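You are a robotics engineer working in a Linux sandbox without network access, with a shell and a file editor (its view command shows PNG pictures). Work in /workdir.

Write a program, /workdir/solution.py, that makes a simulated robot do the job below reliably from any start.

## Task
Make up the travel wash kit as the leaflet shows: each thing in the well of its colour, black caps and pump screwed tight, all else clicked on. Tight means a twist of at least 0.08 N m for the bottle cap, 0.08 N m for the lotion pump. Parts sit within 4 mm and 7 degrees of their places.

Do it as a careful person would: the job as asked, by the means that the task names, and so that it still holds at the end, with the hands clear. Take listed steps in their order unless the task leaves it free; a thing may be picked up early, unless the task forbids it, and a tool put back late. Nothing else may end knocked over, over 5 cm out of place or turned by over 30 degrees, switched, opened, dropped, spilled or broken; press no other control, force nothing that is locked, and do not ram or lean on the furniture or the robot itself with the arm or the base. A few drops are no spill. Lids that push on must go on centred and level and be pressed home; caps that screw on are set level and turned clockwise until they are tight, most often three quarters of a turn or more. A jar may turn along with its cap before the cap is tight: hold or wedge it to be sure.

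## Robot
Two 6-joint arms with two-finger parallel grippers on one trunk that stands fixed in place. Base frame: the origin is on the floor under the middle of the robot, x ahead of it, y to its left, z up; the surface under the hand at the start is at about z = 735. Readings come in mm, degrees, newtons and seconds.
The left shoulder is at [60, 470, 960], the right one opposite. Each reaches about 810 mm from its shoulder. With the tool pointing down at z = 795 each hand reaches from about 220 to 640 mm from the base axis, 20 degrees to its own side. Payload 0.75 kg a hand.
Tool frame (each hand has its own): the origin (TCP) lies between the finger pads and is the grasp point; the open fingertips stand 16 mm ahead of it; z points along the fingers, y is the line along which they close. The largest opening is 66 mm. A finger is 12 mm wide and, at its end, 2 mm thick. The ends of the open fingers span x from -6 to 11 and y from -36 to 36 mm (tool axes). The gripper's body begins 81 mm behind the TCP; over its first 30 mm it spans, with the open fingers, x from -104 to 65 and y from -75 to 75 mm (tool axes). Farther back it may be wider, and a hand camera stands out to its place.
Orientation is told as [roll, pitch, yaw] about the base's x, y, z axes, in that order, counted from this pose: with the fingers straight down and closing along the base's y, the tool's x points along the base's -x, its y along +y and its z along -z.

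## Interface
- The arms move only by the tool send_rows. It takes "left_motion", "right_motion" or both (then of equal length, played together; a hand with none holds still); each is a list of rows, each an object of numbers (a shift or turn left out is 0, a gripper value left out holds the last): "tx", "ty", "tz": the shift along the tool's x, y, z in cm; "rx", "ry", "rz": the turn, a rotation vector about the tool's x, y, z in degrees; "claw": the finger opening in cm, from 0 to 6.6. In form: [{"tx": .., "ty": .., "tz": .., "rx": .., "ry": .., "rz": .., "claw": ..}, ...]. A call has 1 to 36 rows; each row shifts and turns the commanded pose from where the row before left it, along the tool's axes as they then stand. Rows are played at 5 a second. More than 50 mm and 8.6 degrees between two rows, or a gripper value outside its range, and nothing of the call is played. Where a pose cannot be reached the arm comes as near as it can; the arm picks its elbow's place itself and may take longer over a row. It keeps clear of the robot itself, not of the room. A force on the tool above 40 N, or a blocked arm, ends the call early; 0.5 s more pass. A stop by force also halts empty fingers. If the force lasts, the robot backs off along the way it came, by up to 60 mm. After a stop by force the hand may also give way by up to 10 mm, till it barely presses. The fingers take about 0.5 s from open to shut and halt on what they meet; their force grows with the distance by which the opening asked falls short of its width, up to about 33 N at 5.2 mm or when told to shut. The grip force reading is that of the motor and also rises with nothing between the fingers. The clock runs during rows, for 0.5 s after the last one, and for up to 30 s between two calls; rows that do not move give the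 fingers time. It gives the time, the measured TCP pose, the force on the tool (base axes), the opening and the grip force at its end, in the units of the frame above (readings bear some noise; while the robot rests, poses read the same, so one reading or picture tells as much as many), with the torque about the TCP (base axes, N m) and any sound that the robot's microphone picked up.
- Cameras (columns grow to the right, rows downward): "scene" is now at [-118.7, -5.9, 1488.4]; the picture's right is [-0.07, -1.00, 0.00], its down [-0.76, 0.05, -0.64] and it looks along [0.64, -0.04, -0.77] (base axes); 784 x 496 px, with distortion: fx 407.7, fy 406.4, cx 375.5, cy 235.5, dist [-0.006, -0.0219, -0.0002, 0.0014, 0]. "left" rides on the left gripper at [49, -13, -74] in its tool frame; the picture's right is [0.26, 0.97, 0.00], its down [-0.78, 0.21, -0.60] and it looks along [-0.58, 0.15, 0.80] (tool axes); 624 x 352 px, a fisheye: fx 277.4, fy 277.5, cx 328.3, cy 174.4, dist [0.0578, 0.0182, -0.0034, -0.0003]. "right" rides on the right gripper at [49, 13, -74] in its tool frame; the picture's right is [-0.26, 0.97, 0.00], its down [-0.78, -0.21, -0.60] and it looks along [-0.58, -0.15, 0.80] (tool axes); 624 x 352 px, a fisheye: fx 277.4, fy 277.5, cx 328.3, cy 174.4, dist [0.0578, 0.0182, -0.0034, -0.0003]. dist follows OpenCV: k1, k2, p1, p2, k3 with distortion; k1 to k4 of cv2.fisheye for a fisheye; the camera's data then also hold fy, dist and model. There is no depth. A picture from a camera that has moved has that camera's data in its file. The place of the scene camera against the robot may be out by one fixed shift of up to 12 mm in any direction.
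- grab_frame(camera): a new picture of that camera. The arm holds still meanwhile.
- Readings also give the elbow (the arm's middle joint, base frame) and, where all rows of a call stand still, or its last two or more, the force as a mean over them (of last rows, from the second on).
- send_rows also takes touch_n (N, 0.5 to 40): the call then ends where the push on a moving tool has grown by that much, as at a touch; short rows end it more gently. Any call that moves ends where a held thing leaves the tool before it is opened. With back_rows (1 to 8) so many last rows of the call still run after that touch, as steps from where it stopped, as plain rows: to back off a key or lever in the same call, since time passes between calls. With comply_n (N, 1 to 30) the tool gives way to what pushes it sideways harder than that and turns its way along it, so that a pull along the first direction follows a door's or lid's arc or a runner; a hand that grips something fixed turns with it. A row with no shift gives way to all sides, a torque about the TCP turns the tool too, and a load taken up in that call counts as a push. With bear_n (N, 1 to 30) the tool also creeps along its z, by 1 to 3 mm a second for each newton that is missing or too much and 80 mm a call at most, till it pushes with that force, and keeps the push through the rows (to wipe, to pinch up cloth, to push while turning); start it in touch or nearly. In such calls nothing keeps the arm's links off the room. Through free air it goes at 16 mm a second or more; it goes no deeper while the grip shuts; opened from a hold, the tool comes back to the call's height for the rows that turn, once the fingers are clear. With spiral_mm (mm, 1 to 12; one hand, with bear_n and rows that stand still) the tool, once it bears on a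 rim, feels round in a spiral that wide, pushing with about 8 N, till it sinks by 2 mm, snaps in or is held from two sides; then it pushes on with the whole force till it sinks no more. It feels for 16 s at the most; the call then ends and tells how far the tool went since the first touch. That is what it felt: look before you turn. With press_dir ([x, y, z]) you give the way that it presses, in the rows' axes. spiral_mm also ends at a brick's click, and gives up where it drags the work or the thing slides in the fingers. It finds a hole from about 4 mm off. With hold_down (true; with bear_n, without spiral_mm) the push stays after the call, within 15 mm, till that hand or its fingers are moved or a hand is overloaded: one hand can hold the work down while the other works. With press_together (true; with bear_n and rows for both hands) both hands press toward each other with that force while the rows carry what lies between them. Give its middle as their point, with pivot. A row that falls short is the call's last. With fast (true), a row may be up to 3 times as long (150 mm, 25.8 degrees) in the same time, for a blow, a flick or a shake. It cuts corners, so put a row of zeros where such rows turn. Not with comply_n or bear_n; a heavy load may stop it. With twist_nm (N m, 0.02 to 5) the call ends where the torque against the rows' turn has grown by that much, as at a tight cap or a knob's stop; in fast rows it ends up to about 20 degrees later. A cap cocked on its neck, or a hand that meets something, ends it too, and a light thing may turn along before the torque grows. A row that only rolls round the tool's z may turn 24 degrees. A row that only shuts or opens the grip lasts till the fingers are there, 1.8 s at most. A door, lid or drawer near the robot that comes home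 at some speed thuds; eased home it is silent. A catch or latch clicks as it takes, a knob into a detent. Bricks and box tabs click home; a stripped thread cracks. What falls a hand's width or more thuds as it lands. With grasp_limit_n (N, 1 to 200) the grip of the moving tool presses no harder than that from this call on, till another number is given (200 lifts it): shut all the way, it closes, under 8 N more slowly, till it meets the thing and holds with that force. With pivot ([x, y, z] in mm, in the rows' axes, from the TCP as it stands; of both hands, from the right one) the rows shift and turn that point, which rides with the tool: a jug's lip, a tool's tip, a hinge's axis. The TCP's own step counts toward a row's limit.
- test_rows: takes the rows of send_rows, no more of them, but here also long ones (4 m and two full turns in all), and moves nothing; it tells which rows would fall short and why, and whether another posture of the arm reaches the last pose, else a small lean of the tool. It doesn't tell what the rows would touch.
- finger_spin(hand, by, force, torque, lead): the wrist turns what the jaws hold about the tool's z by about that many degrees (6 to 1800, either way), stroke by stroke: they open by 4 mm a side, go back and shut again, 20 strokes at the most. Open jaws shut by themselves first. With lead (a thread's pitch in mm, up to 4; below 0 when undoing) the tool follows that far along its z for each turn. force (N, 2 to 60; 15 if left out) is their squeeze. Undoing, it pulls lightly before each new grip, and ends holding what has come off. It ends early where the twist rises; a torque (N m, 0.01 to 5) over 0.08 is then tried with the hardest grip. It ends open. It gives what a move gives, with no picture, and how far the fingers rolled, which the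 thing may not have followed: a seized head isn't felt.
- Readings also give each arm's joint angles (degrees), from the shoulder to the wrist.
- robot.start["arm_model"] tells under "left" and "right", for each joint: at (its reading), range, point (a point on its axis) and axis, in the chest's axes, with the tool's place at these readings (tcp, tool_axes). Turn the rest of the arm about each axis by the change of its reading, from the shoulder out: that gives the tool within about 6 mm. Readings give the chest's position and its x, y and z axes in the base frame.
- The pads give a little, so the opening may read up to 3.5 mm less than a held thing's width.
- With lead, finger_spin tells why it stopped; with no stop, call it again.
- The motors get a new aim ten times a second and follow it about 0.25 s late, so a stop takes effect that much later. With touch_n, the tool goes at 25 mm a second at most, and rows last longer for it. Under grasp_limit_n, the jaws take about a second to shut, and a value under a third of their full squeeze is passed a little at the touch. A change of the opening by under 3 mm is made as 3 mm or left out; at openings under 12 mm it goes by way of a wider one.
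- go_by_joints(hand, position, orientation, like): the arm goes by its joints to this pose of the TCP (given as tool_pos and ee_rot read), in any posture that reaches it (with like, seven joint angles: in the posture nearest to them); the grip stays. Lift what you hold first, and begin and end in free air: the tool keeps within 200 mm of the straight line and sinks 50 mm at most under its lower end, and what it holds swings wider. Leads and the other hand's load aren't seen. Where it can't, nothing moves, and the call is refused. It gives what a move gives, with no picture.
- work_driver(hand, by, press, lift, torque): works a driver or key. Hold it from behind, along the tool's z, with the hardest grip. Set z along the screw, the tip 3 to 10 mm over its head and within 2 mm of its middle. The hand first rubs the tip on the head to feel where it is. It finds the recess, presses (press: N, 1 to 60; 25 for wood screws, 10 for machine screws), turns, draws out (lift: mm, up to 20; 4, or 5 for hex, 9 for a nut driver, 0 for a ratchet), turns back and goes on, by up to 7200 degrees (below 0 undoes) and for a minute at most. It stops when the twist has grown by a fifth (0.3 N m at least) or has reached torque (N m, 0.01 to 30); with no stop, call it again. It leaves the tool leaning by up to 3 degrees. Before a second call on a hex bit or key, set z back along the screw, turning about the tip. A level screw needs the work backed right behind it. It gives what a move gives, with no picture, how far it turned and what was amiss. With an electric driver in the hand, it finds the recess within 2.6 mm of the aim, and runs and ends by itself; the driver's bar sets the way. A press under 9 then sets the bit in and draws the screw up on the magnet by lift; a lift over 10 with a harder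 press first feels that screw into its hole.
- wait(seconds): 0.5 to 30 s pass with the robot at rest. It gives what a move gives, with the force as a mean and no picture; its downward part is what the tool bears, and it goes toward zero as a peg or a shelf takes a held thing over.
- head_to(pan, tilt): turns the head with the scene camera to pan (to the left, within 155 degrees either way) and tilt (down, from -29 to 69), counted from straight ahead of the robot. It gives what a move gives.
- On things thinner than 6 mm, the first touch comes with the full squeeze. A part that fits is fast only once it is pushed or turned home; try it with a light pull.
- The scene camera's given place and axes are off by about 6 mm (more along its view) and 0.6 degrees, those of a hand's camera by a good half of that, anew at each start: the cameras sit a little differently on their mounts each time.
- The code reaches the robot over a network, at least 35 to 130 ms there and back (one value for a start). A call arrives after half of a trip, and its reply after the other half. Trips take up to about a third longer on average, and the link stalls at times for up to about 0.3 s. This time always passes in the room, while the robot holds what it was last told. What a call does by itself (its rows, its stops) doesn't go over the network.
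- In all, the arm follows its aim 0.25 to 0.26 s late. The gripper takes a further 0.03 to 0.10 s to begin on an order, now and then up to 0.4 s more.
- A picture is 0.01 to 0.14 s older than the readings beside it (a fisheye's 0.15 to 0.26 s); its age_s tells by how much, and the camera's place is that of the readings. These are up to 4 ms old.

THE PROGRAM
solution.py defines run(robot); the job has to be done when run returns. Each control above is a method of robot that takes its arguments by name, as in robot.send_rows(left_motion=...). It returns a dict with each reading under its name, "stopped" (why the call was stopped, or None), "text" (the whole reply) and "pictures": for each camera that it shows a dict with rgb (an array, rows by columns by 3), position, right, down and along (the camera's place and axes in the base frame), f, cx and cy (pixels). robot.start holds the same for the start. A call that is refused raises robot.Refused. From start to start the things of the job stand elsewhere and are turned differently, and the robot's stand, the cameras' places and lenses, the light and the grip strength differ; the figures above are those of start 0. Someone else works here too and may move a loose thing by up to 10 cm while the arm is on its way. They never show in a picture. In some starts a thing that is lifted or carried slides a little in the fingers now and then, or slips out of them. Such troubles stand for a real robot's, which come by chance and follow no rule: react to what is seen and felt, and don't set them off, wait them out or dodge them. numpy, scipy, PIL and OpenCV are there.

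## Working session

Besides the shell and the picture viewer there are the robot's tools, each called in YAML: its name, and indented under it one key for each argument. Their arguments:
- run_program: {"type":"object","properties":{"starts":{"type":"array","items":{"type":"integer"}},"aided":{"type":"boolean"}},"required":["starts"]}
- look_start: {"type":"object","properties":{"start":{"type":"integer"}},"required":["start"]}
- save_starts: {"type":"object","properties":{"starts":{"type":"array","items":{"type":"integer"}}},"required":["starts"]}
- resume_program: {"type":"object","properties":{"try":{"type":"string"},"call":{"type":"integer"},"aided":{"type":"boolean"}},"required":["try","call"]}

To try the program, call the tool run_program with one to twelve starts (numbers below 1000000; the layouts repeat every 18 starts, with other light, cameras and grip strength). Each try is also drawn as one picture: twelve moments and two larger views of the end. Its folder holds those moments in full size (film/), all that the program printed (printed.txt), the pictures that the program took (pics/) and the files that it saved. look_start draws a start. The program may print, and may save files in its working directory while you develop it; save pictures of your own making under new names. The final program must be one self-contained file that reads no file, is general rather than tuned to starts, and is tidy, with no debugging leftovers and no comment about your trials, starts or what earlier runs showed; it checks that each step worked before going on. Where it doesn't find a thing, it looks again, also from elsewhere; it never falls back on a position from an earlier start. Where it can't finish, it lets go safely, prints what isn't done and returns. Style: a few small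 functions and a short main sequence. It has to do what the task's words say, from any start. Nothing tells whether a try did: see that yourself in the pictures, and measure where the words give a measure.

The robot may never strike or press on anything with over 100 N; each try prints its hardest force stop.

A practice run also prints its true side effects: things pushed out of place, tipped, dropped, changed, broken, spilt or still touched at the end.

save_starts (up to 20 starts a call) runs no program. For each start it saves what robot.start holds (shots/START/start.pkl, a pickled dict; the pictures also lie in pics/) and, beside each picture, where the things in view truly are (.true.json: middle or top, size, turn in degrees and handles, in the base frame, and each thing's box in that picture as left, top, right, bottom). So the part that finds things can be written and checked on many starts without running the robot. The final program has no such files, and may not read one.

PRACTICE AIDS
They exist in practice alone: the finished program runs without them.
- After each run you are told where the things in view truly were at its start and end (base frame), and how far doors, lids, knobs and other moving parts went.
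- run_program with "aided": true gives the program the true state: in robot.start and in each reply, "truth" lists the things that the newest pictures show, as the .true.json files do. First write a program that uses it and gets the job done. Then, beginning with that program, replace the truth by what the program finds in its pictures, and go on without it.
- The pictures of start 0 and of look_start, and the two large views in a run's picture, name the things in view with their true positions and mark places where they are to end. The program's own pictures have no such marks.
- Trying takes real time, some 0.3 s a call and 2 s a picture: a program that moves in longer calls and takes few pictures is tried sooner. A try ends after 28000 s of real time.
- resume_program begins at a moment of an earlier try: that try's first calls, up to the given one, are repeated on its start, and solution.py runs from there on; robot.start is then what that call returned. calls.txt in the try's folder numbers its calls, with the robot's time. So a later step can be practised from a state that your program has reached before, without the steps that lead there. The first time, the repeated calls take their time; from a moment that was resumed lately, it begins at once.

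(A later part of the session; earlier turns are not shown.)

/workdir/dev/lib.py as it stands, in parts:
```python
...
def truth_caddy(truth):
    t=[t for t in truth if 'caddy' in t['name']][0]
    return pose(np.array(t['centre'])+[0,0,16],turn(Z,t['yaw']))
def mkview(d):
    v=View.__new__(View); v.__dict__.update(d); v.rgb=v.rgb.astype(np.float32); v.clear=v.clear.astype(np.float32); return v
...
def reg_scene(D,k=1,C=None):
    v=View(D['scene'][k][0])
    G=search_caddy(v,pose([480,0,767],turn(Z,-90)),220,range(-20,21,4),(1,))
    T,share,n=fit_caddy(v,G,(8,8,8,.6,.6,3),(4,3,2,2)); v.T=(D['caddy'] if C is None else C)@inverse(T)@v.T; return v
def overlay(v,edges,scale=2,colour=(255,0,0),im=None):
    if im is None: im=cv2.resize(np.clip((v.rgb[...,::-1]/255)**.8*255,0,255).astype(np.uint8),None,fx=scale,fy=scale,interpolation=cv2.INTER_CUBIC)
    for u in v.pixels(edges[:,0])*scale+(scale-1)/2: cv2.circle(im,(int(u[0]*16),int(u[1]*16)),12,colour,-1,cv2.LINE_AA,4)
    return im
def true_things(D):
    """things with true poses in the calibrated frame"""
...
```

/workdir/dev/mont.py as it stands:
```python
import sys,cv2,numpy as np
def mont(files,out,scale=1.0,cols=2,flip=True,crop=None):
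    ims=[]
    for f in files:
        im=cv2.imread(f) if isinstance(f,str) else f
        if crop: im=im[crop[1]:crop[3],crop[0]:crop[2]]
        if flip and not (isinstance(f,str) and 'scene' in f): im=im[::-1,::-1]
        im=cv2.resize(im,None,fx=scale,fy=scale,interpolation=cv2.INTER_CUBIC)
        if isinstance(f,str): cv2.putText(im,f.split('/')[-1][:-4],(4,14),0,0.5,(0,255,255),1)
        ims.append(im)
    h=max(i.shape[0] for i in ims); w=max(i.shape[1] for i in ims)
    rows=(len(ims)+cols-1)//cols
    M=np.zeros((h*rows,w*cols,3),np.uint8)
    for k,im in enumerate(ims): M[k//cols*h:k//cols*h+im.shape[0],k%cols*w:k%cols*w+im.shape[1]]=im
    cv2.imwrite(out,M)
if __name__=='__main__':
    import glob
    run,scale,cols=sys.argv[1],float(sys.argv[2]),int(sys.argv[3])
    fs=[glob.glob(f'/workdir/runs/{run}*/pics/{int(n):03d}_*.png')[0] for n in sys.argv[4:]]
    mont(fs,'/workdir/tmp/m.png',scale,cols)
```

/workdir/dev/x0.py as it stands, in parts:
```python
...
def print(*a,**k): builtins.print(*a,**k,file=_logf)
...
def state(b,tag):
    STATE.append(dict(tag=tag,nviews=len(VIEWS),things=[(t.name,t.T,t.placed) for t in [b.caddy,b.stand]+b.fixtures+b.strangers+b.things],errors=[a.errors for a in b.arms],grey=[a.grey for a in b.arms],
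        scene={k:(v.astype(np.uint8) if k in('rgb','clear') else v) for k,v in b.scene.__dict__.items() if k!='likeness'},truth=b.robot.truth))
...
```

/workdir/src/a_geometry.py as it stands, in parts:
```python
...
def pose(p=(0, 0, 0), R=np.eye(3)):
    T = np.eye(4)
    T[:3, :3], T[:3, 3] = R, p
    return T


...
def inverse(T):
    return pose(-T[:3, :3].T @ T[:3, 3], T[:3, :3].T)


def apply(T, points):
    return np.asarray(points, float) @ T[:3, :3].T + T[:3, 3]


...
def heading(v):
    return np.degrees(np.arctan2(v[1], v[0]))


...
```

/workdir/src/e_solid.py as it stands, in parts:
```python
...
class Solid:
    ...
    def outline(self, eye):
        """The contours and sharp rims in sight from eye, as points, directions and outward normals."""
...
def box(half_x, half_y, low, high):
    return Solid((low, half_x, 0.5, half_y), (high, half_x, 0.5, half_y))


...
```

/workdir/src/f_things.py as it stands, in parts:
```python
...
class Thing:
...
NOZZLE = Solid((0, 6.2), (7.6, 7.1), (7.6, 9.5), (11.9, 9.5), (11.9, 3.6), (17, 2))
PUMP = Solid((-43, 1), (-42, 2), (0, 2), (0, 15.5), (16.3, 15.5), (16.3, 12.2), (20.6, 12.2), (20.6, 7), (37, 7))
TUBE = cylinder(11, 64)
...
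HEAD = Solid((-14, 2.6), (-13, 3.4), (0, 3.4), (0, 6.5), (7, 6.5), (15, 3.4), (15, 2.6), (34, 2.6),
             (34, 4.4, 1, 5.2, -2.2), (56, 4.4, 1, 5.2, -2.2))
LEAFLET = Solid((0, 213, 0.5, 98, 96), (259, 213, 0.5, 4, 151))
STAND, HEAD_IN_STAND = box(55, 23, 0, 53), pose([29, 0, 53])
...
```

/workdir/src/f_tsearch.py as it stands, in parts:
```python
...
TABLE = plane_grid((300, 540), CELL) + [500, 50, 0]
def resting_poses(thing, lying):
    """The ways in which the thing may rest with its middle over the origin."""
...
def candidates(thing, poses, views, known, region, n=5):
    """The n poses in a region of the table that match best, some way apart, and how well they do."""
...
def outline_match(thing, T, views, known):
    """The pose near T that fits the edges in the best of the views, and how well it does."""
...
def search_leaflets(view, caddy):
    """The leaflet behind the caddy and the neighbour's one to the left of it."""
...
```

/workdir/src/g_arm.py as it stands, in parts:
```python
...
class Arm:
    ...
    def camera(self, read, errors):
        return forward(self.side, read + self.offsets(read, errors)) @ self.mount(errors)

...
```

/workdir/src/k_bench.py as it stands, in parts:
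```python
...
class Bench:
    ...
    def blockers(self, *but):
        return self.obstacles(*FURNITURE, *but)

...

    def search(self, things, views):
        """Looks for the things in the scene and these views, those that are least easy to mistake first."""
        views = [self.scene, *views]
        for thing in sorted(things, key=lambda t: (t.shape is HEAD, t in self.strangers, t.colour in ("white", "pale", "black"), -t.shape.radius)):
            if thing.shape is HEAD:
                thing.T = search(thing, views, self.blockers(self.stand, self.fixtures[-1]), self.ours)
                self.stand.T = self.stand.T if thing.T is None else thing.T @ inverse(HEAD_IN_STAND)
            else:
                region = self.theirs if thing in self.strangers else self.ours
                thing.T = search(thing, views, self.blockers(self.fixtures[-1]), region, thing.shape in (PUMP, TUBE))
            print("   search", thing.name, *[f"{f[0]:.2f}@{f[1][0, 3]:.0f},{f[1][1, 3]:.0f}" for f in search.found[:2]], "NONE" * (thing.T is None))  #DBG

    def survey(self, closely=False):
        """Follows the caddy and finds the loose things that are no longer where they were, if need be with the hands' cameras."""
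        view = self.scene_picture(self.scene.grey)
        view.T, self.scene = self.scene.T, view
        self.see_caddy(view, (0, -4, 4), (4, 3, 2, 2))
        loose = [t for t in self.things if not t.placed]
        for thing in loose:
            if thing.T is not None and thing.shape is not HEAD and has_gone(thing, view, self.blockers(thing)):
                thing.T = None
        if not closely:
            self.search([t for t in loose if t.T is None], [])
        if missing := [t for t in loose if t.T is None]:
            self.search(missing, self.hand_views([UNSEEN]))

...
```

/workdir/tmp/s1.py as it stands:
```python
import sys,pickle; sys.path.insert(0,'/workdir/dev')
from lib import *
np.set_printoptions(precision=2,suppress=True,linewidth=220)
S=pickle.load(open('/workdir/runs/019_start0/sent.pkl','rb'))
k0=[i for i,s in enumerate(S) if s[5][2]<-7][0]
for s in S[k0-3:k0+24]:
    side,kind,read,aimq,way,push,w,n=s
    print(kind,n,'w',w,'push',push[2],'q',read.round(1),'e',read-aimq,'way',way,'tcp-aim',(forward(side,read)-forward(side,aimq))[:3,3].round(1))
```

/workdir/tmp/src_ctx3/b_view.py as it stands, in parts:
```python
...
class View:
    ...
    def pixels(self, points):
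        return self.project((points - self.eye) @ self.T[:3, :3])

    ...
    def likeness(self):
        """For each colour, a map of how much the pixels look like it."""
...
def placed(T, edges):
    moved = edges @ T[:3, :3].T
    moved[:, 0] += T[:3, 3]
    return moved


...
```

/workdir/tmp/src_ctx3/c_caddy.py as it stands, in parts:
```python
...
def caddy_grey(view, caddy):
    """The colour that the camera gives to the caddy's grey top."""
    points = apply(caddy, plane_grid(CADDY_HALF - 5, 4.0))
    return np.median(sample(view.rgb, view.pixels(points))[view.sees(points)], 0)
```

```bash
cd /workdir && cat dev/x0.py dev/x9.py dev/build.py dev/s1.py dev/pr.sh dev/om.py dev/lib.py dev/g1.py
```

```text
import pickle, time
np.set_printoptions(precision=2, suppress=True, linewidth=220)
LOG=[]
import builtins
_logf=open('log.txt','a',buffering=1)
def print(*a,**k): builtins.print(*a,**k,file=_logf)
def show(arm,tag,target=None):
    r=arm.reply; s=arm.side; T=arm.tool
    aimq=backward(s,arm.aim,arm.read)
    txt=[l for l in r['text'].split('\n') if any(w in l.lower() for w in ('sound','click','heard','felt','went','stop','thud','crack'))]
    print(tag,'t',r['time'],'p',T[:3,3],*(('err',T[:3,3]-target[:3,3],to_rotvec(T[:3,:3]@target[:3,:3].T)) if target is not None else ()),'F',np.array(r.get(s+'_mean force',r[s+'_contact_force'])),'M',np.array(r[s+'_moment']),'w',arm.width,r[s+'_grip_force'],r['stopped'] or '')
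    LOG.append((tag,dict(side=s,read=arm.read.copy(),q=arm.q,aim=arm.aim.copy(),aimq=aimq,target=target,way=arm.way.copy(),r={k:v for k,v in r.items() if k not in('truth','pictures')})))
def dump(): pickle.dump(SENT,open('sent.pkl','wb')); pickle.dump(LOG,open('log.pkl','wb')); pickle.dump((VIEWS,DRAWN),open('views.pkl','wb'))
NPIC=[0]
def draw(view,thing,T):
    E=placed(T,thing.shape.outline(apply(inverse(T),view.eye))); im=cv2.resize(np.clip((view.rgb[...,::-1]/255)**.75*255,0,255).astype(np.uint8),None,fx=2,fy=2,interpolation=cv2.INTER_CUBIC)
    uv=view.pixels(E[:,0])*2+.5
    for u in uv: cv2.circle(im,(int(u[0]*16),int(u[1]*16)),10,(255,0,0),-1,cv2.LINE_AA,4)
    c=np.clip(uv.mean(0),[250,220],[998,484]).astype(int) if len(uv) else np.array([624,352])
    im=im[c[1]-220:c[1]+220,c[0]-250:c[0]+250][::-1,::-1].copy(); cv2.putText(im,f'{NPIC[0]} {thing.name}',(4,16),0,.55,(0,255,255),1)
    cv2.imwrite(f'o{NPIC[0]:03d}.jpg',im); DRAWN.append((len(VIEWS)-1,thing.name,T)); print('        ^o',NPIC[0]); NPIC[0]+=1
DRAWN=[]
class Counted:
    def __init__(s,robot,n=0): s.robot=robot; s.start=robot.start; s.Refused=robot.Refused; s.n=n; s.truth=None
    def __getattr__(s,k):
        f=getattr(s.robot,k)
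        def g(**kw):
            s.n+=1; r=f(**kw); s.truth=r.get('truth',s.truth)
            if k!='grab_frame':
                for l in r['text'].split('\n'):
                    if not any(l.startswith(w) for w in ('left_','right_','time','chest','head pan','Truly','truly')) and l.strip() and 'joints allow' not in l: print('      TEXT',s.n,l[:260])
            return r
        return g
def report(view,thing,prior,fitted):
    T,share,count=fitted
    print("      see",thing.name,(T-prior)[:3,3],to_rotvec(T[:3,:3]@prior[:3,:3].T),round(share,2),count); draw(view,thing,T)
VIEWS=[]
_look=Arm.look
def look(self):
    v=_look(self); w=copy.copy(v); w.rgb=np.clip(v.rgb+.5,0,255).astype(np.uint8); w.clear=v.clear.astype(np.uint8); w.n=NPIC[0]; w.__dict__.pop('likeness',0); w.side=self.side; VIEWS.append(w.__dict__); return v
Arm.look=look
def snap(a,tag=''):
    v=a.look(); im=cv2.resize(np.clip((v.rgb[...,::-1]/255)**.75*255,0,255).astype(np.uint8),None,fx=2,fy=2,interpolation=cv2.INTER_CUBIC)
    c=np.clip(v.pixels(apply(a.tool,FINGERTIP))*2,[250,220],[998,484]).astype(int)
    im=im[c[1]-220:c[1]+220,c[0]-250:c[0]+250][::-1,::-1].copy(); cv2.putText(im,f'{NPIC[0]} {tag}',(4,16),0,.55,(0,255,255),1)
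    cv2.imwrite(f'o{NPIC[0]:03d}.jpg',im); print('      #o',NPIC[0],tag); NPIC[0]+=1; return v

SENT=[]
_send=Arm.send
def send(self,rows,**o):
    r=_send(self,rows,**o); SENT.append((self.side,'send',self.read.copy(),backward(self.side,self.aim,self.read),self.way.copy(),self.push.copy(),self.width,len(rows))); return r
Arm.send=send
_anchor=Arm.anchor
def anchor(self):
    _anchor(self); SENT.append((self.side,'anchor',self.read.copy(),backward(self.side,self.aim,self.read),self.way.copy(),self.push.copy(),self.width,0))
Arm.anchor=anchor
def tr(b,*names):
    print('   TRUTH',*[f"{t['name'][:12]} {t['centre']} y{t['yaw']} t{t['tilt']};" for t in b.robot.truth if any(n in t['name'] for n in names) and t['centre'][2]>750]) if getattr(b.robot,'truth',None) else 0

_run=run; _assemble=assemble; _set_up=Bench.set_up; STATE=[]; BENCH=[]
def state(b,tag):
    STATE.append(dict(tag=tag,nviews=len(VIEWS),things=[(t.name,t.T,t.placed) for t in [b.caddy,b.stand]+b.fixtures+b.strangers+b.things],errors=[a.errors for a in b.arms],grey=[a.grey for a in b.arms],
        scene={k:(v.astype(np.uint8) if k in('rgb','clear') else v) for k,v in b.scene.__dict__.items() if k!='likeness'},truth=b.robot.truth))
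def now(b): return max(a.reply['time'] for a in b.arms)
def assemble(b,th):
    print('=====',th.name,'t',now(b),'call',b.robot.n,'real',round(time.time()-T0)); state(b,th.name); ok=_assemble(b,th); return ok
def set_up(b):
    BENCH.append(b); _set_up(b); state(b,'set up')
Bench.set_up=set_up
T0=time.time()
def guarded(f,robot):
    import traceback
    try: f(Counted(robot))
    except Exception: print(traceback.format_exc()); builtins.print('EXCEPTION')
    finally:
        if BENCH: print('END t',now(BENCH[0]),'real',round(time.time()-T0))
        dump(); pickle.dump(dict(states=STATE,start=robot.start),open('state.pkl','wb'))
def run(robot): guarded(_run,robot)
def only_set_up(robot):
    b=Bench(robot); b.set_up(); tube=b.things[-1]
    find_open_end(b,tube); b.survey(); state(b,'end')
def run(robot): guarded(only_set_up,robot)
import glob,sys
parts=[open(f).read().rstrip('\n') for f in sorted(glob.glob('/workdir/src/*.py'))]+[open('/workdir/dev/'+f+'.py').read() for f in sys.argv[1:] if f!='final']
s='\n\n\n'.join(parts)+'\n'
if 'final' in sys.argv: s=''.join(l for l in s.splitlines(True) if '#DBG' not in l)
compile(s,'solution.py','exec'); open('/workdir/solution.py','w').write(s); print(len(s.splitlines()),'lines')
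# set-up quality of runs: python3 dev/s1.py RUN
import sys,pickle,re; sys.path.insert(0,'/workdir/dev')
from lib import *
for run in sorted(glob.glob(f'/workdir/runs/{sys.argv[1]}*')):
    P=pickle.load(open(run+'/state.pkl','rb')); log=open(run+'/log.txt').read()
    if not P['states']: print(run,log[-600:]); continue
    st=P['states'][0]; truth=P['start'].get('truth',[]); out=[]
    S=st['things'][0][1]@inverse(truth_caddy(truth)) if truth else None
    for n,T,_ in st['things']:
        tr=[t for t in truth if t['name']==n]
        if T is None: out.append(n+' NONE')
        elif tr:
            th=[k for k in kit() if k.name==n][0]; m=apply(T,th.shape.middle)
            t=min(tr,key=lambda t:np.linalg.norm(apply(S,t['centre'])-m)); e=np.linalg.norm((apply(S,t['centre'])-m)[:2])
            y=(heading(T[:3,0])-t['yaw']+90)%180-90 if th.square else (heading(T[:3,2])-t['yaw']+180)%360-180 if th.shape is PUMP else 0
            if e>8 or abs(y)>8: out.append(f'{n} {e:.0f}mm {y:.0f}deg')
    low=[l.strip()[7:] for l in log.split('\n') if 'search' in l and 'neigh' not in l and (m:=re.search(r'(\d\.\d\d)@',l)) and float(m[1])<.98]
    print(run[-7:],'off',S[:2,3].round(0) if 0 else (st['things'][0][1]-truth_caddy(truth))[:2,3].round(1),re.findall(r'misfit (\S{4})\S* (\S{4})',log),out,low,re.findall(r'open\?.*',log),re.findall(r'END.*',log))
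    if 'Traceback' in log: print(log[log.index('Traceback'):][-500:])
#!/bin/bash
# usage: pr.sh RUN [grep -v pattern]
python3 - "$@" <<'P'
import sys,glob,re
t=open(glob.glob(f'/workdir/runs/{sys.argv[1]}*')[0]+'/log.txt').read()
t=re.sub(r'\n\s+\^o (\d+)',r' o\1',t); t=re.sub(r'\[\s+','[',t); t=re.sub(r'(?<=\S)  +',' ',t); t=re.sub(r' \]',']',t)
for l in t.split('\n'):
    if len(sys.argv)>2 and re.search(sys.argv[2],l): continue
    print(l[:260])
P
import sys,glob; sys.path.insert(0,'/workdir/dev')
from mont import mont
import cv2
run=glob.glob(f'/workdir/runs/{sys.argv[1]}*')[0]
ns=[]
for a in sys.argv[4:]:
    ns+=list(range(int(a.split('-')[0]),int(a.split('-')[-1])+1))
mont([cv2.imread(f'{run}/o{n:03d}.jpg') for n in ns],'/workdir/tmp/m.png',float(sys.argv[2]),int(sys.argv[3]),flip=False)
import glob, pickle, sys, time, json
for _f in sorted(glob.glob('/workdir/src/*.py')): exec(compile(open(_f).read(), _f, 'exec'))
sys.path.insert(0,'/workdir/dev')
from mont import mont
np.set_printoptions(precision=2, suppress=True, linewidth=200)
def reading_pose(side, r):
    return pose(r[side+'_tool_pos'], Rotation.from_euler('xyz', r[side+'_ee_rot'], degrees=True).as_matrix() @ DOWN)
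def reading_q(side, r):
    q=np.delete(np.array(r[side+'_joint angles']),2)*([-1,1,1,-1,1,-1] if side=='left' else 1)
    return q
def truth_caddy(truth):
    t=[t for t in truth if 'caddy' in t['name']][0]
    return pose(np.array(t['centre'])+[0,0,16],turn(Z,t['yaw']))
def mkview(d):
    v=View.__new__(View); v.__dict__.update(d); v.rgb=v.rgb.astype(np.float32); v.clear=v.clear.astype(np.float32); return v
def survey_data(S):
    run=sorted(glob.glob(f'/workdir/runs/02[1-9]_start{S}/data.pkl'))[-1][:-9]
    D=pickle.load(open(run+'/data.pkl','rb')); V,_=pickle.load(open(run+'/views.pkl','rb')); D['views']=[mkview(v) for v in V]; return D
def sv(S):
    D=pickle.load(open(f'/workdir/tmp/sv{S}.pkl','rb')); D['views']=[mkview(v) for v in D['views']]; return D
def reg_scene(D,k=1,C=None):
    v=View(D['scene'][k][0])
    G=search_caddy(v,pose([480,0,767],turn(Z,-90)),220,range(-20,21,4),(1,))
    T,share,n=fit_caddy(v,G,(8,8,8,.6,.6,3),(4,3,2,2)); v.T=(D['caddy'] if C is None else C)@inverse(T)@v.T; return v
def overlay(v,edges,scale=2,colour=(255,0,0),im=None):
    if im is None: im=cv2.resize(np.clip((v.rgb[...,::-1]/255)**.8*255,0,255).astype(np.uint8),None,fx=scale,fy=scale,interpolation=cv2.INTER_CUBIC)
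    for u in v.pixels(edges[:,0])*scale+(scale-1)/2: cv2.circle(im,(int(u[0]*16),int(u[1]*16)),12,colour,-1,cv2.LINE_AA,4)
    return im
def true_things(D):
    """things with true poses in the calibrated frame"""
    truth=list(D['truth'])
    for tr in [x[1] for x in D['scene']]+D['hand_truth']:
        for t in tr:
            if not any(t['name']==u['name'] and np.linalg.norm(np.subtract(t['centre'],u['centre']))<5 for u in truth): truth.append(t)
    things=kit(); used=set(); S=D['caddy']@inverse(truth_caddy(truth))
    for th in things:
        for i,t in enumerate(truth):
            if t['name']==th.name and i not in used:
                used.add(i); c=np.array(t['centre'])
                if t['tilt']>45: th.T=S@pose(c,turn(Z,t['yaw'])@turn(Y,90))@pose(-Z*(th.shape.low+th.shape.high)/2)
                else: th.T=S@pose([c[0],c[1],788 if 'head' in th.name else TABLE_Z],turn(Z,t['yaw']))
                th.truth=t; break
    return things
import sys,pickle; sys.path.insert(0,'/workdir/dev')
from lib import *
mode=sys.argv[1]; pics=[]
for S in map(int,sys.argv[2:]):
    D=sv(S); true=true_things(D); sc=reg_scene(D); t0=time.time()
    sc.grey=caddy_grey(sc,D['caddy'])
    for k,v in enumerate(D['views']): v.grey=caddy_grey(D['views'][0 if v.side=='left' else 6],D['caddy'])
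    views=[sc]+(D['views'][12:] if 'h' in mode else [])
    caddy=Thing('caddy',box(115,65,-32,0),T=D['caddy']); L=search_leaflets(sc,caddy.T); known=[caddy]+L
    print('==',S,[l.T[:2,3] for l in L[:2]])
    things=kit(); nb=neighbours_things(); out=[]
    front=TABLE[...,0]>L[0].T[0,3]-335; ours=front&(TABLE[...,1]<L[1].T[1,3]-190); theirs=front&(TABLE[...,1]>L[1].T[1,3]-350)
    for th in sorted(things+nb,key=lambda t:(t.shape is HEAD,t in nb,t.colour in('white','black','pale'),-t.shape.radius)):
        T=search(th,views,known,theirs if th in nb else ours,lying=th.shape is PUMP or th.shape is TUBE); f=search.found
        tr=[t for t in true if t.name==th.name and t.T is not None]
        if T is not None: th.T=T; known.append(th)
        if th in nb:
            out.append(f'{th.colour[0]}{f[0][0]:.2f}@{f[0][1][0,3]-L[1].T[0,3]:.0f},{f[0][1][1,3]-L[1].T[1,3]:.0f}' if f else 'none'); continue
        def err(T): return min((np.linalg.norm((T-t.T)[:2,3]) for t in tr),default=-1)
        e=err(f[0][1]) if f else -1; yaw=''
        if th.square and T is not None: yaw=round((heading(T[:3,0])-heading(tr[0].T[:3,0])+90)%180-90)
        wrong=[x[0] for x in f if err(x[1])>15] if tr else [x[0] for x in f[1:] if np.linalg.norm((x[1]-f[0][1])[:2,3])>25]
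        bad=T is None or e>10 or (yaw and abs(yaw)>8) or (wrong and f[0][0]-max(wrong)<.2) or f[0][0]<th.sure_at+.1
        if bad or 'v' in mode: print('  ',th.name,'NONE' if T is None else '','err',round(e,1),yaw,'|',*[f"{x[0]:.2f}({x[2]:.2f},{x[3]:.2f},{x[4]})@{x[1][0,3]:.0f},{x[1][1,3]:.0f}" for x in f[:3]])
        if th.shape is HEAD and T is not None: known.append(Thing('stand',STAND,T=T@inverse(HEAD_IN_STAND)))
        if th.shape is TUBE and T is not None:
            for E in (T,T@pose(64*Z,turn(X,180))):
                hollowness.log=[]; h=hollowness(th,E,views+D['views'][:12]); print('     end',round(h,2),hollowness.log)
    print('  ',*out,'t',round(time.time()-t0,1))
    if 'p' in mode:
        v=sc; im=None
        for th in known[1:]:
            if th.shape.high<500: im=overlay(v,placed(th.T,th.shape.outline(apply(inverse(th.T),v.eye))),im=im)
        pics.append(im[340:700,280:1220])
if pics: mont(pics,'/workdir/tmp/m.png',1,2,flip=False)
```

```bash
cd /workdir && python3 dev/s1.py 022; grep -n "search\|open" runs/022_start28/log.txt | head -50; ls runs/022_start28 | head -30; ls runs/022_start28/pics | head -40
```

```text
start27 off [ 2.3 -1.6] [('0.38', '1.35')] [] ['conditioner bottle 0.95@400,223 0.89@400,223', 'toothbrush head 0.81@509,-333 0.56@235,354'] ['open? 62.188507 [71. 75. 80. 83. 84. 82. 79.]'] ['END t 161.9 real 168']
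start28 off [ 2.1 -6.5] [('0.50', '1.97')] ['toothbrush handle NONE'] ['toothbrush handle 0.42@501,-223 0.37@544,-192 NONE'] [] ['END t 156.4 real 167']
y: f(Counted(robot))
         ~^^^^^^^^^^^^^^^^
  File "solution.py", line 1761, in only_set_up
    find_open_end(b,tube); b.survey(); state(b,'end')
    ~~~~~~~~~~~~~^^^^^^^^
  File "solution.py", line 1579, in find_open_end
    locate(bench, tube, [view], tube.T, (12, 8, 6, 4, 3, 2))
    ~~~~~~^^^^^^^^^^^^^^^^^^^^^^^^^^^^^^^^^^^^^^^^^^^^^^^^^^
  File "solution.py", line 1370, in locate
    raise Trouble("it is not where it was")
<run_path>.Trouble: it is not where it was

END t 156.4 real 167

start29 off [8.8 3.1] [('0.52', '1.43')] [] [] ['open? 40.27001 [75. 84. 90. 92. 91. 88. 87.]'] ['END t 151.5 real 166']
start30 off [2.8 0.2] [('0.43', '1.77')] [] [] ['open? 103.47709 [102. 101.  99.  98.  96.  94.  92.]'] ['END t 160.7 real 160']
start31 off [-5.6 -2.8] [('0.41', '1.44')] [] ['conditioner bottle 0.95@355,118 0.82@356,118'] ['open? 29.982168 [55. 63. 68. 70. 68. 64. 62.]'] ['END t 153.7 real 167']
start32 off [2.4 2.3] [('0.55', '1.50')] ['lotion pump NONE'] ['lotion pump 0.85@310,370 0.82@329,385 NONE'] ['open? 37.659092 [54. 59. 62. 63. 63. 62. 61.]'] ['END t 162.6 real 171']
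start33 off [ 3.7 -4.3] [('0.35', '1.21')] [] [] ['open? 126.18674 [121. 121. 120. 119. 119. 117. 113.]'] ['END t 166.5 real 169']
start34 off [ 2.1 -3.9] [('0.61', '2.29')] [] [] ['open? 36.10084 [ 76.  89. 100. 104.  98.  91.  85.]'] ['END t 155.4 real 166']
start35 off [0.9 6.1] [('0.64', '2.78')] ['shampoo bottle 10mm -15deg'] [] ['open? 44.454506 [72. 78. 82. 84. 83. 81. 79.]'] ['END t 156.8 real 168']
52:   search day cream pot 1.25@410,-236 0.81@410,-236 
53:   search night cream pot 1.36@641,323 1.07@649,324 
54:   search shampoo bottle 1.21@608,401 1.12@611,401 
55:   search conditioner bottle 1.23@315,382 0.80@312,381 
56:   search lotion bottle 1.29@544,279 1.11@547,280 
57:   search pump cover 1.54@317,-117 1.03@316,-116 
58:   search brush cover 1.39@429,-95 1.34@539,-246 
59:   search toothbrush handle 0.42@501,-223 0.37@544,-192 NONE
60:   search lip balm 1.37@533,225 1.17@534,226 
61:   search pot lid 1.62@469,210 1.41@294,226 
62:   search pot lid 1.41@294,226 0.97@437,-147 
63:   search lotion pump 1.48@436,-157 1.05@362,410 
64:   search bottle cap 1.48@347,45 1.44@352,306 
65:   search bottle cap 1.44@352,306 0.56@594,538 
66:   search bottle nozzle 1.31@386,153 1.25@361,215 
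67:   search bottle nozzle 1.25@361,215 0.71@260,-369 
68:   search neighbour's 1.01@480,441 0.98@548,474 
69:   search neighbour's 0.98@548,474 0.86@468,516 
70:   search neighbour's 0.86@468,516 0.85@468,519 
71:   search neighbour's 1.33@378,420 1.30@378,487 
72:   search neighbour's 1.30@378,487 1.18@378,556 
73:   search neighbour's 1.18@378,556 0.80@379,557 
74:   search toothbrush head 1.06@618,-295 0.69@652,-294 
84:    find_open_end(b,tube); b.survey(); state(b,'end')
86:  File "solution.py", line 1579, in find_open_end
calls.txt
film
film.png
log.pkl
log.txt
o000.jpg
pics
printed.txt
sent.pkl
solution.py
state.pkl
views.pkl
000_left.json
000_left.png
000_right.json
000_right.png
000_scene.json
000_scene.png
008_scene.json
008_scene.png
013_left.json
013_left.png
018_left.json
018_left.png
023_left.json
023_left.png
028_left.json
028_left.png
033_left.json
033_left.png
037_left.json
037_left.png
045_right.json
045_right.png
050_right.json
050_right.png
055_right.json
055_right.png
059_right.json
059_right.png
064_right.json
064_right.png
068_right.json
068_right.png
076_left.json
076_left.png
081_left.json
081_left.png
085_left.json
085_left.png
090_left.json
090_left.png
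```

```bash
cd /workdir && cat > dev/off.py <<'E'
# offline bench from a run's state.pkl
import sys,pickle; sys.path.insert(0,'/workdir/dev')
from lib import *
class FakeRobot:
    class Refused(Exception): pass
    def __init__(s,start): s.start=start
def load(run,k=0):
    run=sorted(glob.glob(f'/workdir/runs/{run}'))[-1]
    P=pickle.load(open(run+'/state.pkl','rb')); V,_=pickle.load(open(run+'/views.pkl','rb'))
    st=P['states'][k] if isinstance(k,int) else [s for s in P['states'] if s['tag']==k][0]
    b=Bench(FakeRobot(P['start']))
    b.fixtures=[Thing('leaflet',LEAFLET),Thing('leaflet',LEAFLET),Thing('wall',box(100,2000,0,2000))]
    for t,(n,T,p) in zip([b.caddy,b.stand]+b.fixtures+b.strangers+b.things,st['things']): t.T,t.placed=T,p
    for a,e,g in zip(b.arms,st['errors'],st['grey']): a.errors,a.grey=e,g
    b.scene=mkview(st['scene']); own,other=b.fixtures[:2]
    on_table, aside = TABLE[..., 0] > own.T[0, 3] - 335, other.T[1, 3] - TABLE[..., 1]
    b.ours, b.theirs = on_table & (aside > 170), on_table & (aside < 350)
    b.views=[mkview(v) for v in V]; b.truth=P['start'].get('truth',[]); b.P=P; b.run=run
    for v in b.views:
        a=b.arms[v.side=='right']; v.T=a.camera(v.read,a.errors); v.grey=a.grey
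    return b
def show_all(b,v,things,scale=2):
    im=None
    for th in things:
        if th.T is not None and th.shape.high<500: im=overlay(v,placed(th.T,th.shape.outline(apply(inverse(th.T),v.eye))),scale=scale,im=im)
    return im
E
cat > /tmp/t.py <<'E'
import sys; sys.path.insert(0,'/workdir/dev')
from off import *
pics=[]
for S in (28,32):
    b=load(f'022_start{S}')
    print([(t['name'],t['centre'],t['yaw']) for t in b.truth if 'handle' in t['name'] or 'pump' in t['name']])
    pics.append(show_all(b,b.scene,b.blockers())[340:700,280:1220])
    pics.append(cv2.resize(show_all(b,b.views[16 if S==28 else 17],b.blockers()),None,fx=.75,fy=.75))
mont(pics,'/workdir/tmp/m.png',1,2,flip=False)
E
python3 /tmp/t.py
```

```text
[('toothbrush handle', [372.0, -80.0, 770.0], -131.0), ('lotion pump', [437.0, -154.0, 750.0], 120.0), ('pump cover', [315.0, -111.0, 747.0], 109.0)]
[('toothbrush handle', [331.0, 83.0, 770.0], 114.0), ('lotion pump', [545.0, -344.0, 750.0], -94.0), ('pump cover', [306.0, -283.0, 747.0], 96.0)]
```

View /workdir/tmp/m.png

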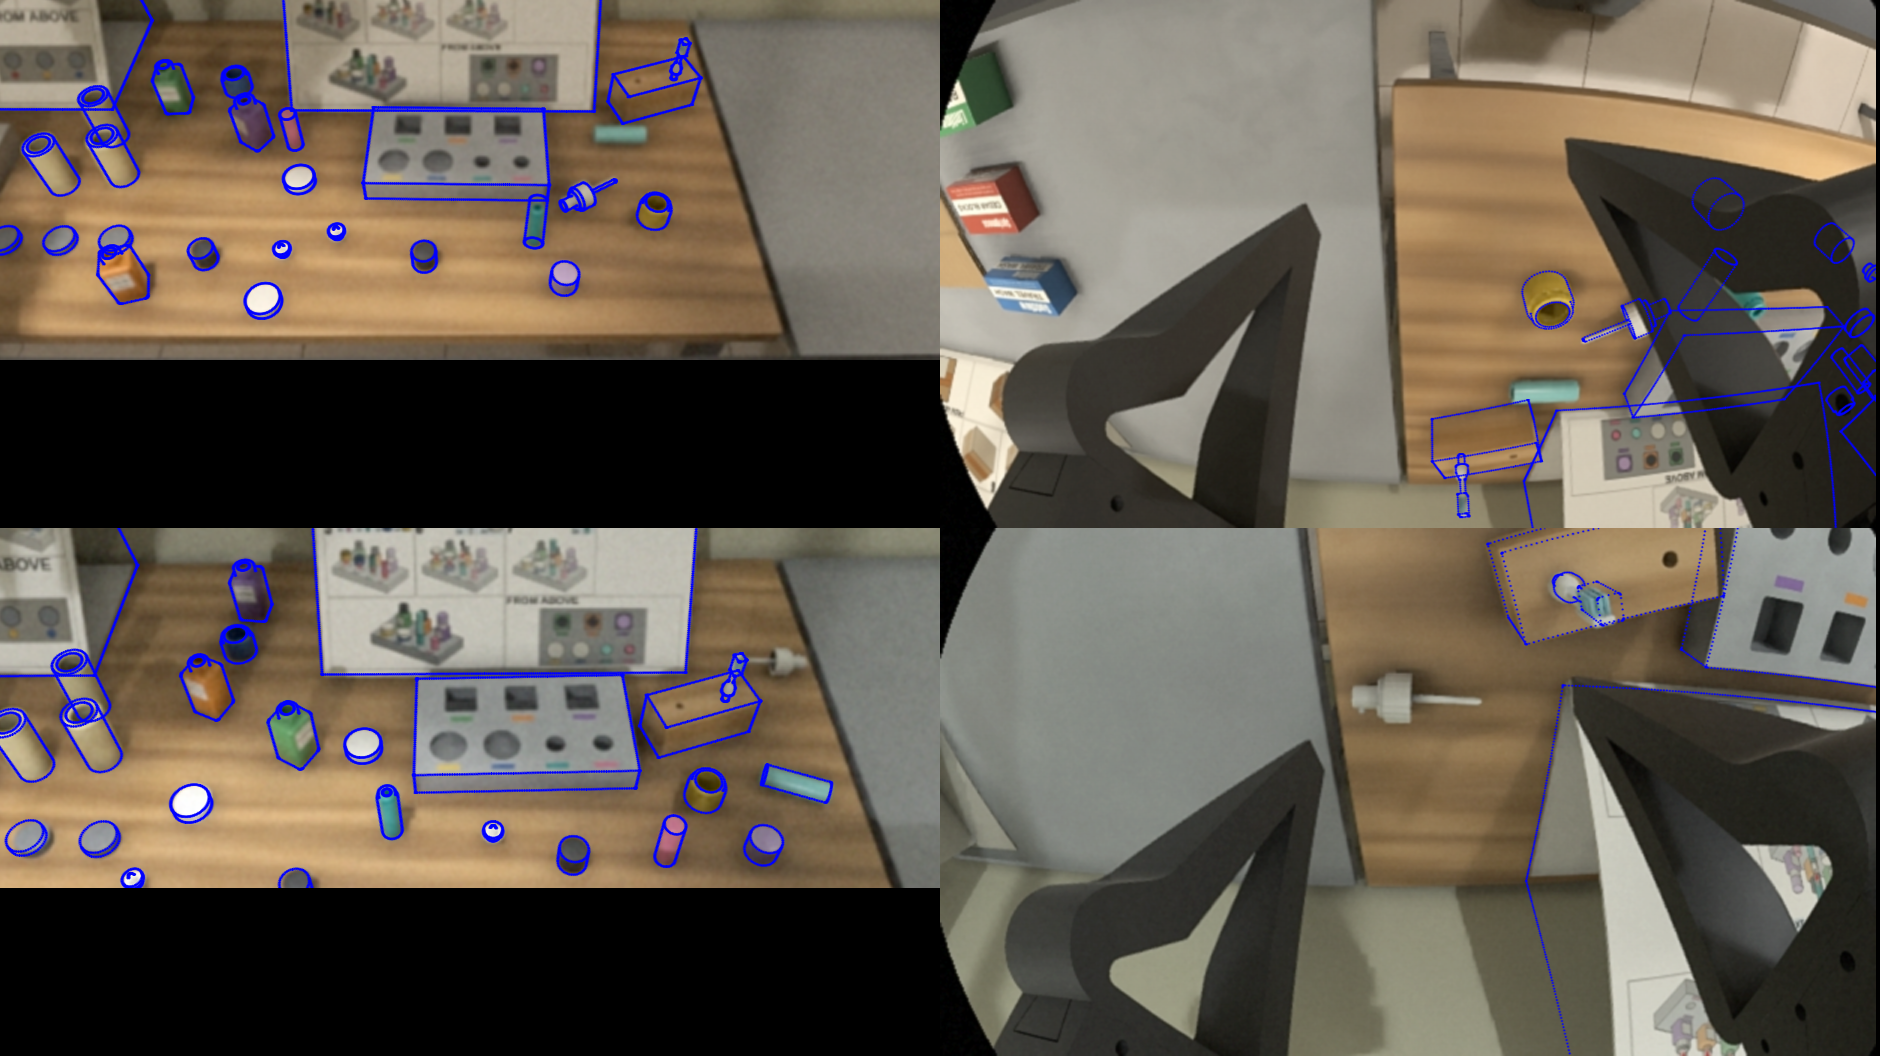

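```bash
cd /workdir && cat > dev/g2.py <<'E'
# offline set-up search on stored runs: g2.py MODE starts...
import sys,re,io,contextlib; sys.path.insert(0,'/workdir/dev')
from off import *
mode=sys.argv[1]
def from21(S):
    D=sv(S); sc=reg_scene(D); sc.grey=caddy_grey(sc,D['caddy'])
    for k,v in enumerate(D['views']): v.grey=caddy_grey(D['views'][0 if v.side=='left' else 6],D['caddy'])
    b=load('022_start27'); b.caddy.T=D['caddy']; b.scene=sc; own,other=search_leaflets(sc,b.caddy.T)
    b.fixtures=[own,other,Thing("wall", box(100, 2000, 0, 2000), T=pose([own.T[0, 3] + 295, 0, 0]))]
    on_table, aside = TABLE[..., 0] > own.T[0, 3] - 335, other.T[1, 3] - TABLE[..., 1]
    b.ours, b.theirs = on_table & (aside > 170), on_table & (aside < 350)
    b.views=D['views']; b.truth=[t.truth for t in true_things(D) if t.T is not None]+[t for t in D['truth'] if 'caddy' in t['name']]
    return b
for S in sys.argv[2:]:
    b=from21(int(S)) if S.isdigit() and int(S)<27 else load(f'*_start{S}' if S.isdigit() else S)
    for t in b.things+b.strangers+[b.stand]: t.T=None
    t0=time.time(); buf=io.StringIO()
    with contextlib.redirect_stdout(buf): b.search(b.things+b.strangers,b.views[(0 if 'c' in mode else 12):18])
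    log=buf.getvalue(); Sx=b.caddy.T@inverse(truth_caddy(b.truth)); out=[]
    for th in b.things:
        tr=[t for t in b.truth if t['name']==th.name]
        if th.T is None: out.append(th.name+' NONE')
        elif tr:
            m=th.middle; t=min(tr,key=lambda t:np.linalg.norm(apply(Sx,t['centre'])-m)); e=np.linalg.norm((apply(Sx,t['centre'])-m)[:2])
            y=(heading(th.T[:3,0])-t['yaw']+90)%180-90 if th.square else (heading(th.T[:3,2])-t['yaw']+180)%360-180 if th.shape is PUMP else 0
            if e>7 or abs(y)>8: out.append(f'{th.name} {e:.0f}mm {y:.0f}deg')
    low=[l.strip()[7:] for l in log.split('\n') if 'search' in l and 'neigh' not in l and (m:=re.search(r'(\d\.\d\d)@',l)) and float(m[1])<1.0]
    print(S,out,low,'strangers',sum(t.T is not None for t in b.strangers),'t',round(time.time()-t0))
    if 'v' in mode: print(log)
E
cat > /tmp/t.py <<'E'
import sys; sys.path.insert(0,'/workdir/dev')
from off import *
b=load('022_start32'); th=b.things[5]
views=[b.scene]+b.views[12:18]
known=[t for t in b.blockers(b.fixtures[-1],b.stand,b.things[15]) if t not in b.strangers]
for T,m in candidates(th,resting_poses(th,True),views,known,b.ours,n=12):
    r=outline_match(th,T,views,known); print(apply(T,th.shape.middle),round(float(m),2),r[1:], heading(T[:3,2]))
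v=b.views[17]
cv2.imwrite('/workdir/tmp/m.png',np.vstack([v.rgb[...,::-1],np.repeat(v.likeness['pale'][...,None],3,2)*255,np.repeat(v.likeness['grey'][...,None],3,2)*255]).astype(np.uint8))
E
python3 /tmp/t.py
```

```text
[328.  386.  750.5] 0.53 (np.float64(0.31932773109243695), np.int64(76)) -120.00000000000001
[304.  362.  750.5] 0.53 (np.float64(0.4603960396039604), np.int64(93)) 29.999999999999996
[332.  450.  750.5] 0.52 (np.float64(0.39552238805970147), np.int64(53)) -135.0
[332.  358.  750.5] 0.51 (np.float64(0.25116279069767444), np.int64(54)) 119.99999999999999
[304.  430.  750.5] 0.51 (np.float64(0.34782608695652173), np.int64(72)) 29.999999999999996
[308.  458.  750.5] 0.49 (np.float64(0.30962343096234307), np.int64(74)) -59.99999999999999
[300.  390.  750.5] 0.48 (np.float64(0.3427230046948357), np.int64(73)) -45.000000000000014
[328.  422.  750.5] 0.48 (np.float64(0.2688679245283019), np.int64(57)) 119.99999999999999
[308.  490.  750.5] 0.48 (np.float64(0.36764705882352944), np.int64(75)) 59.99999999999999
[336.  490.  750.5] 0.42 (np.float64(0.26605504587155965), np.int64(58)) 135.0
[ 552.  -346.   750.5] 0.4 (np.float64(0.9074074074074074), np.int64(196)) -90.00000000000001
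[ 704.  -402.   750.5] 0.38 (np.float64(0.38095238095238093), np.int64(80)) -75.00000000000003
```

View /workdir/tmp/m.png

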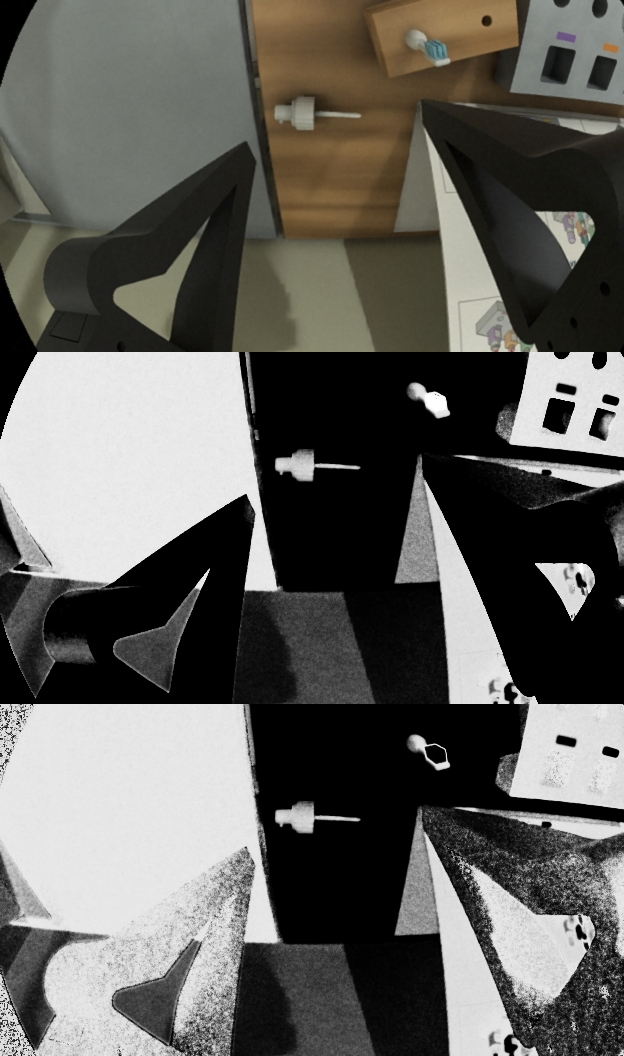

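```bash
cd /workdir && python3 - <<'E'
import re
p='src/k_bench.py'; s=open(p).read()
old=s[s.index('    def search(self, things, views):'):s.index('    def survey(')]
new='''    def search(self, things, views):
        """Looks for the things in the scene and these views, those that are least easy to mistake first."""
        views = [self.scene, *views]
        things = sorted(things, key=lambda t: (t.colour == "pale", t in self.strangers, t.colour in ("white", "black"), t.shape is TUBE, -t.shape.radius))
        for thing in 2 * things:
            if thing.T is None:
                known = self.blockers(self.fixtures[-1], *[self.stand] * (thing.shape is HEAD))
                thing.T = search(thing, views, known, self.theirs if thing in self.strangers else self.ours, thing.shape in (PUMP, TUBE))
                print("   search", thing.name, *[f"{f[0]:.2f}@{f[1][0, 3]:.0f},{f[1][1, 3]:.0f}" for f in search.found[:2]], "NONE" * (thing.T is None))  #DBG
                if thing.shape is HEAD and thing.T is not None:
                    self.stand.T = thing.T @ inverse(HEAD_IN_STAND)

'''
open(p,'w').write(s.replace(old,new))
E
(python3 dev/g2.py c 18 19 20 21 22 23 24 25 26 > tmp/a.txt 2>&1 &) ; python3 dev/g2.py c 27 28 29 30 31 32 33 34 35; sleep 20; cat tmp/a.txt
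```

```text
27 ['pot lid 13mm 0deg', 'toothbrush head NONE'] ['toothbrush head 0.65@533,-175 0.57@235,354 NONE', 'toothbrush head 0.65@533,-175 0.57@235,354 NONE'] strangers 6 t 36
28 ['shampoo bottle 7mm -0deg'] ['toothbrush head 0.90@617,-295 0.69@326,443'] strangers 6 t 32
29 ['bottle nozzle 66mm 0deg', 'pot lid 11mm 0deg'] ['toothbrush head 0.92@540,-307 0.66@596,55'] strangers 6 t 30
30 ['bottle nozzle 184mm 0deg', 'pot lid 13mm 0deg'] ['toothbrush head 0.84@538,-270 0.64@592,106'] strangers 6 t 30
31 ['shampoo bottle 8mm -3deg', 'toothbrush head NONE'] ['toothbrush head 0.64@313,426 0.58@565,19 NONE', 'toothbrush head 0.64@313,426 0.58@565,19 NONE'] strangers 6 t 33
32 [] ['lotion pump 0.81@710,-387 0.76@713,-396 NONE', 'toothbrush head 0.90@472,-270 0.72@567,170'] strangers 6 t 34
33 [] ['toothbrush head 0.93@593,-317 0.63@617,-19'] strangers 6 t 31
34 [] ['toothbrush head 0.85@533,-272 0.75@588,70'] strangers 6 t 31
35 ['shampoo bottle NONE'] ['shampoo bottle 0.84@321,198 0.69@318,203 NONE', 'toothbrush head 0.82@546,-240 0.62@605,118', 'shampoo bottle 0.84@321,198 0.68@318,203 NONE'] strangers 6 t 33
18 ['bottle nozzle 472mm 0deg', 'toothbrush head NONE'] ['toothbrush head 0.73@626,150 0.60@549,-173 NONE', 'toothbrush head 0.73@626,150 0.60@549,-173 NONE'] strangers 6 t 36
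19 ['shampoo bottle 7mm 1deg', 'bottle cap 8mm 0deg', 'pot lid 9mm 0deg', 'pot lid 9mm 0deg', 'toothbrush head NONE'] ['toothbrush head 0.67@592,-143 0.64@678,-195 NONE', 'toothbrush head 0.67@592,-143 0.64@678,-195 NONE'] strangers 6 t 35
20 [] ['conditioner bottle 0.98@368,167 0.88@367,168', 'bottle cap 0.99@296,-60 0.40@243,-448', 'toothbrush head 0.87@435,-366 0.72@701,-376'] strangers 6 t 31
21 [] ['brush cover 0.99@284,82 0.78@637,-529', 'toothbrush head 0.88@526,-283 0.63@631,206'] strangers 6 t 31
22 [] ['toothbrush head 0.86@546,-236 0.66@582,-89'] strangers 6 t 31
23 ['conditioner bottle 8mm -1deg'] ['toothbrush head 0.90@489,-263 0.64@576,139'] strangers 6 t 30
24 [] ['toothbrush head 0.89@543,-258 0.69@580,479'] strangers 6 t 32
25 [] ['toothbrush head 0.75@549,-296 0.63@645,205'] strangers 6 t 32
26 ['conditioner bottle 3mm 8deg', 'toothbrush head NONE'] ['toothbrush head 0.69@548,-357 0.63@343,368 NONE', 'toothbrush head 0.69@548,-357 0.63@343,368 NONE'] strangers 6 t 37
```

```bash
cd /workdir && (python3 dev/g2.py h 18 19 20 21 22 23 24 25 26 > tmp/a.txt 2>&1 &) ; python3 dev/g2.py h 27 28 29 30 31 32 33 34 35; sleep 10; cat tmp/a.txt
```

```text
27 [] ['conditioner bottle 0.95@400,223 0.89@400,223', 'toothbrush head 0.81@509,-333 0.57@235,354'] strangers 6 t 18
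28 ['shampoo bottle 7mm -0deg', 'bottle nozzle 288mm 0deg'] [] strangers 6 t 18
29 [] [] strangers 6 t 17
30 ['shampoo bottle 7mm 3deg', 'bottle nozzle 7mm 0deg', 'bottle nozzle 7mm 0deg'] [] strangers 6 t 18
31 ['shampoo bottle 8mm -0deg'] ['conditioner bottle 0.97@355,118 0.85@355,118', 'toothbrush head 0.98@538,-360 0.64@313,426'] strangers 6 t 18
32 [] [] strangers 6 t 17
33 [] [] strangers 6 t 17
34 [] [] strangers 6 t 17
35 ['shampoo bottle 10mm -15deg'] ['shampoo bottle 0.99@329,202 0.73@313,191'] strangers 6 t 16
18 [] ['toothbrush head 0.90@487,-323 0.57@541,475'] strangers 6 t 17
19 ['bottle cap 8mm 0deg', 'pot lid 9mm 0deg', 'pot lid 9mm 0deg'] ['toothbrush head 0.83@558,-346 0.67@585,-352'] strangers 6 t 18
20 ['shampoo bottle 7mm -2deg', 'lotion bottle 4mm 13deg'] [] strangers 6 t 16
21 [] [] strangers 6 t 16
22 ['lotion bottle 4mm -88deg'] [] strangers 6 t 17
23 ['conditioner bottle 8mm -1deg'] [] strangers 6 t 17
24 [] [] strangers 6 t 18
25 [] ['toothbrush head 0.94@552,-297 0.60@572,-293'] strangers 6 t 16
26 [] [] strangers 6 t 17
```

```bash
cd /workdir && python3 - <<'E'
p='src/k_bench.py'; s=open(p).read()
s=s.replace('''        things = sorted(things, key=lambda t: (t.colour == "pale", t in self.strangers, t.colour in ("white", "black"), t.shape is TUBE, -t.shape.radius))
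''','''        things = sorted(things, key=lambda t: ([t.shape is late for late in (HEAD, NOZZLE, PUMP, TUBE)],
                                               t in self.strangers, t.colour in ("white", "black"), -t.shape.radius))
''')
open(p,'w').write(s)
E
cat > /tmp/t.py <<'E'
import sys; sys.path.insert(0,'/workdir/dev')
from off import *
pics=[]
for S in (27,29,30,31,32,33,34,35):
    b=load(f'022_start{S}','end'); v=b.views[18]; th=b.things[-1]
    c=v.pixels(th.middle).astype(int); im=np.clip((v.rgb[...,::-1]/255)**.7*255,0,255).astype(np.uint8)
    im=cv2.copyMakeBorder(im,60,60,60,60,0)[c[1]:c[1]+120,c[0]:c[0]+120]
    pics.append(cv2.resize(im[::-1,::-1],None,fx=3,fy=3,interpolation=cv2.INTER_CUBIC))
mont(pics,'/workdir/tmp/m.png',1,4,flip=False)
E
python3 /tmp/t.py; python3 dev/g2.py h 28 32
```

```text
28 ['shampoo bottle 7mm -0deg'] [] strangers 6 t 16
32 [] [] strangers 6 t 16
```

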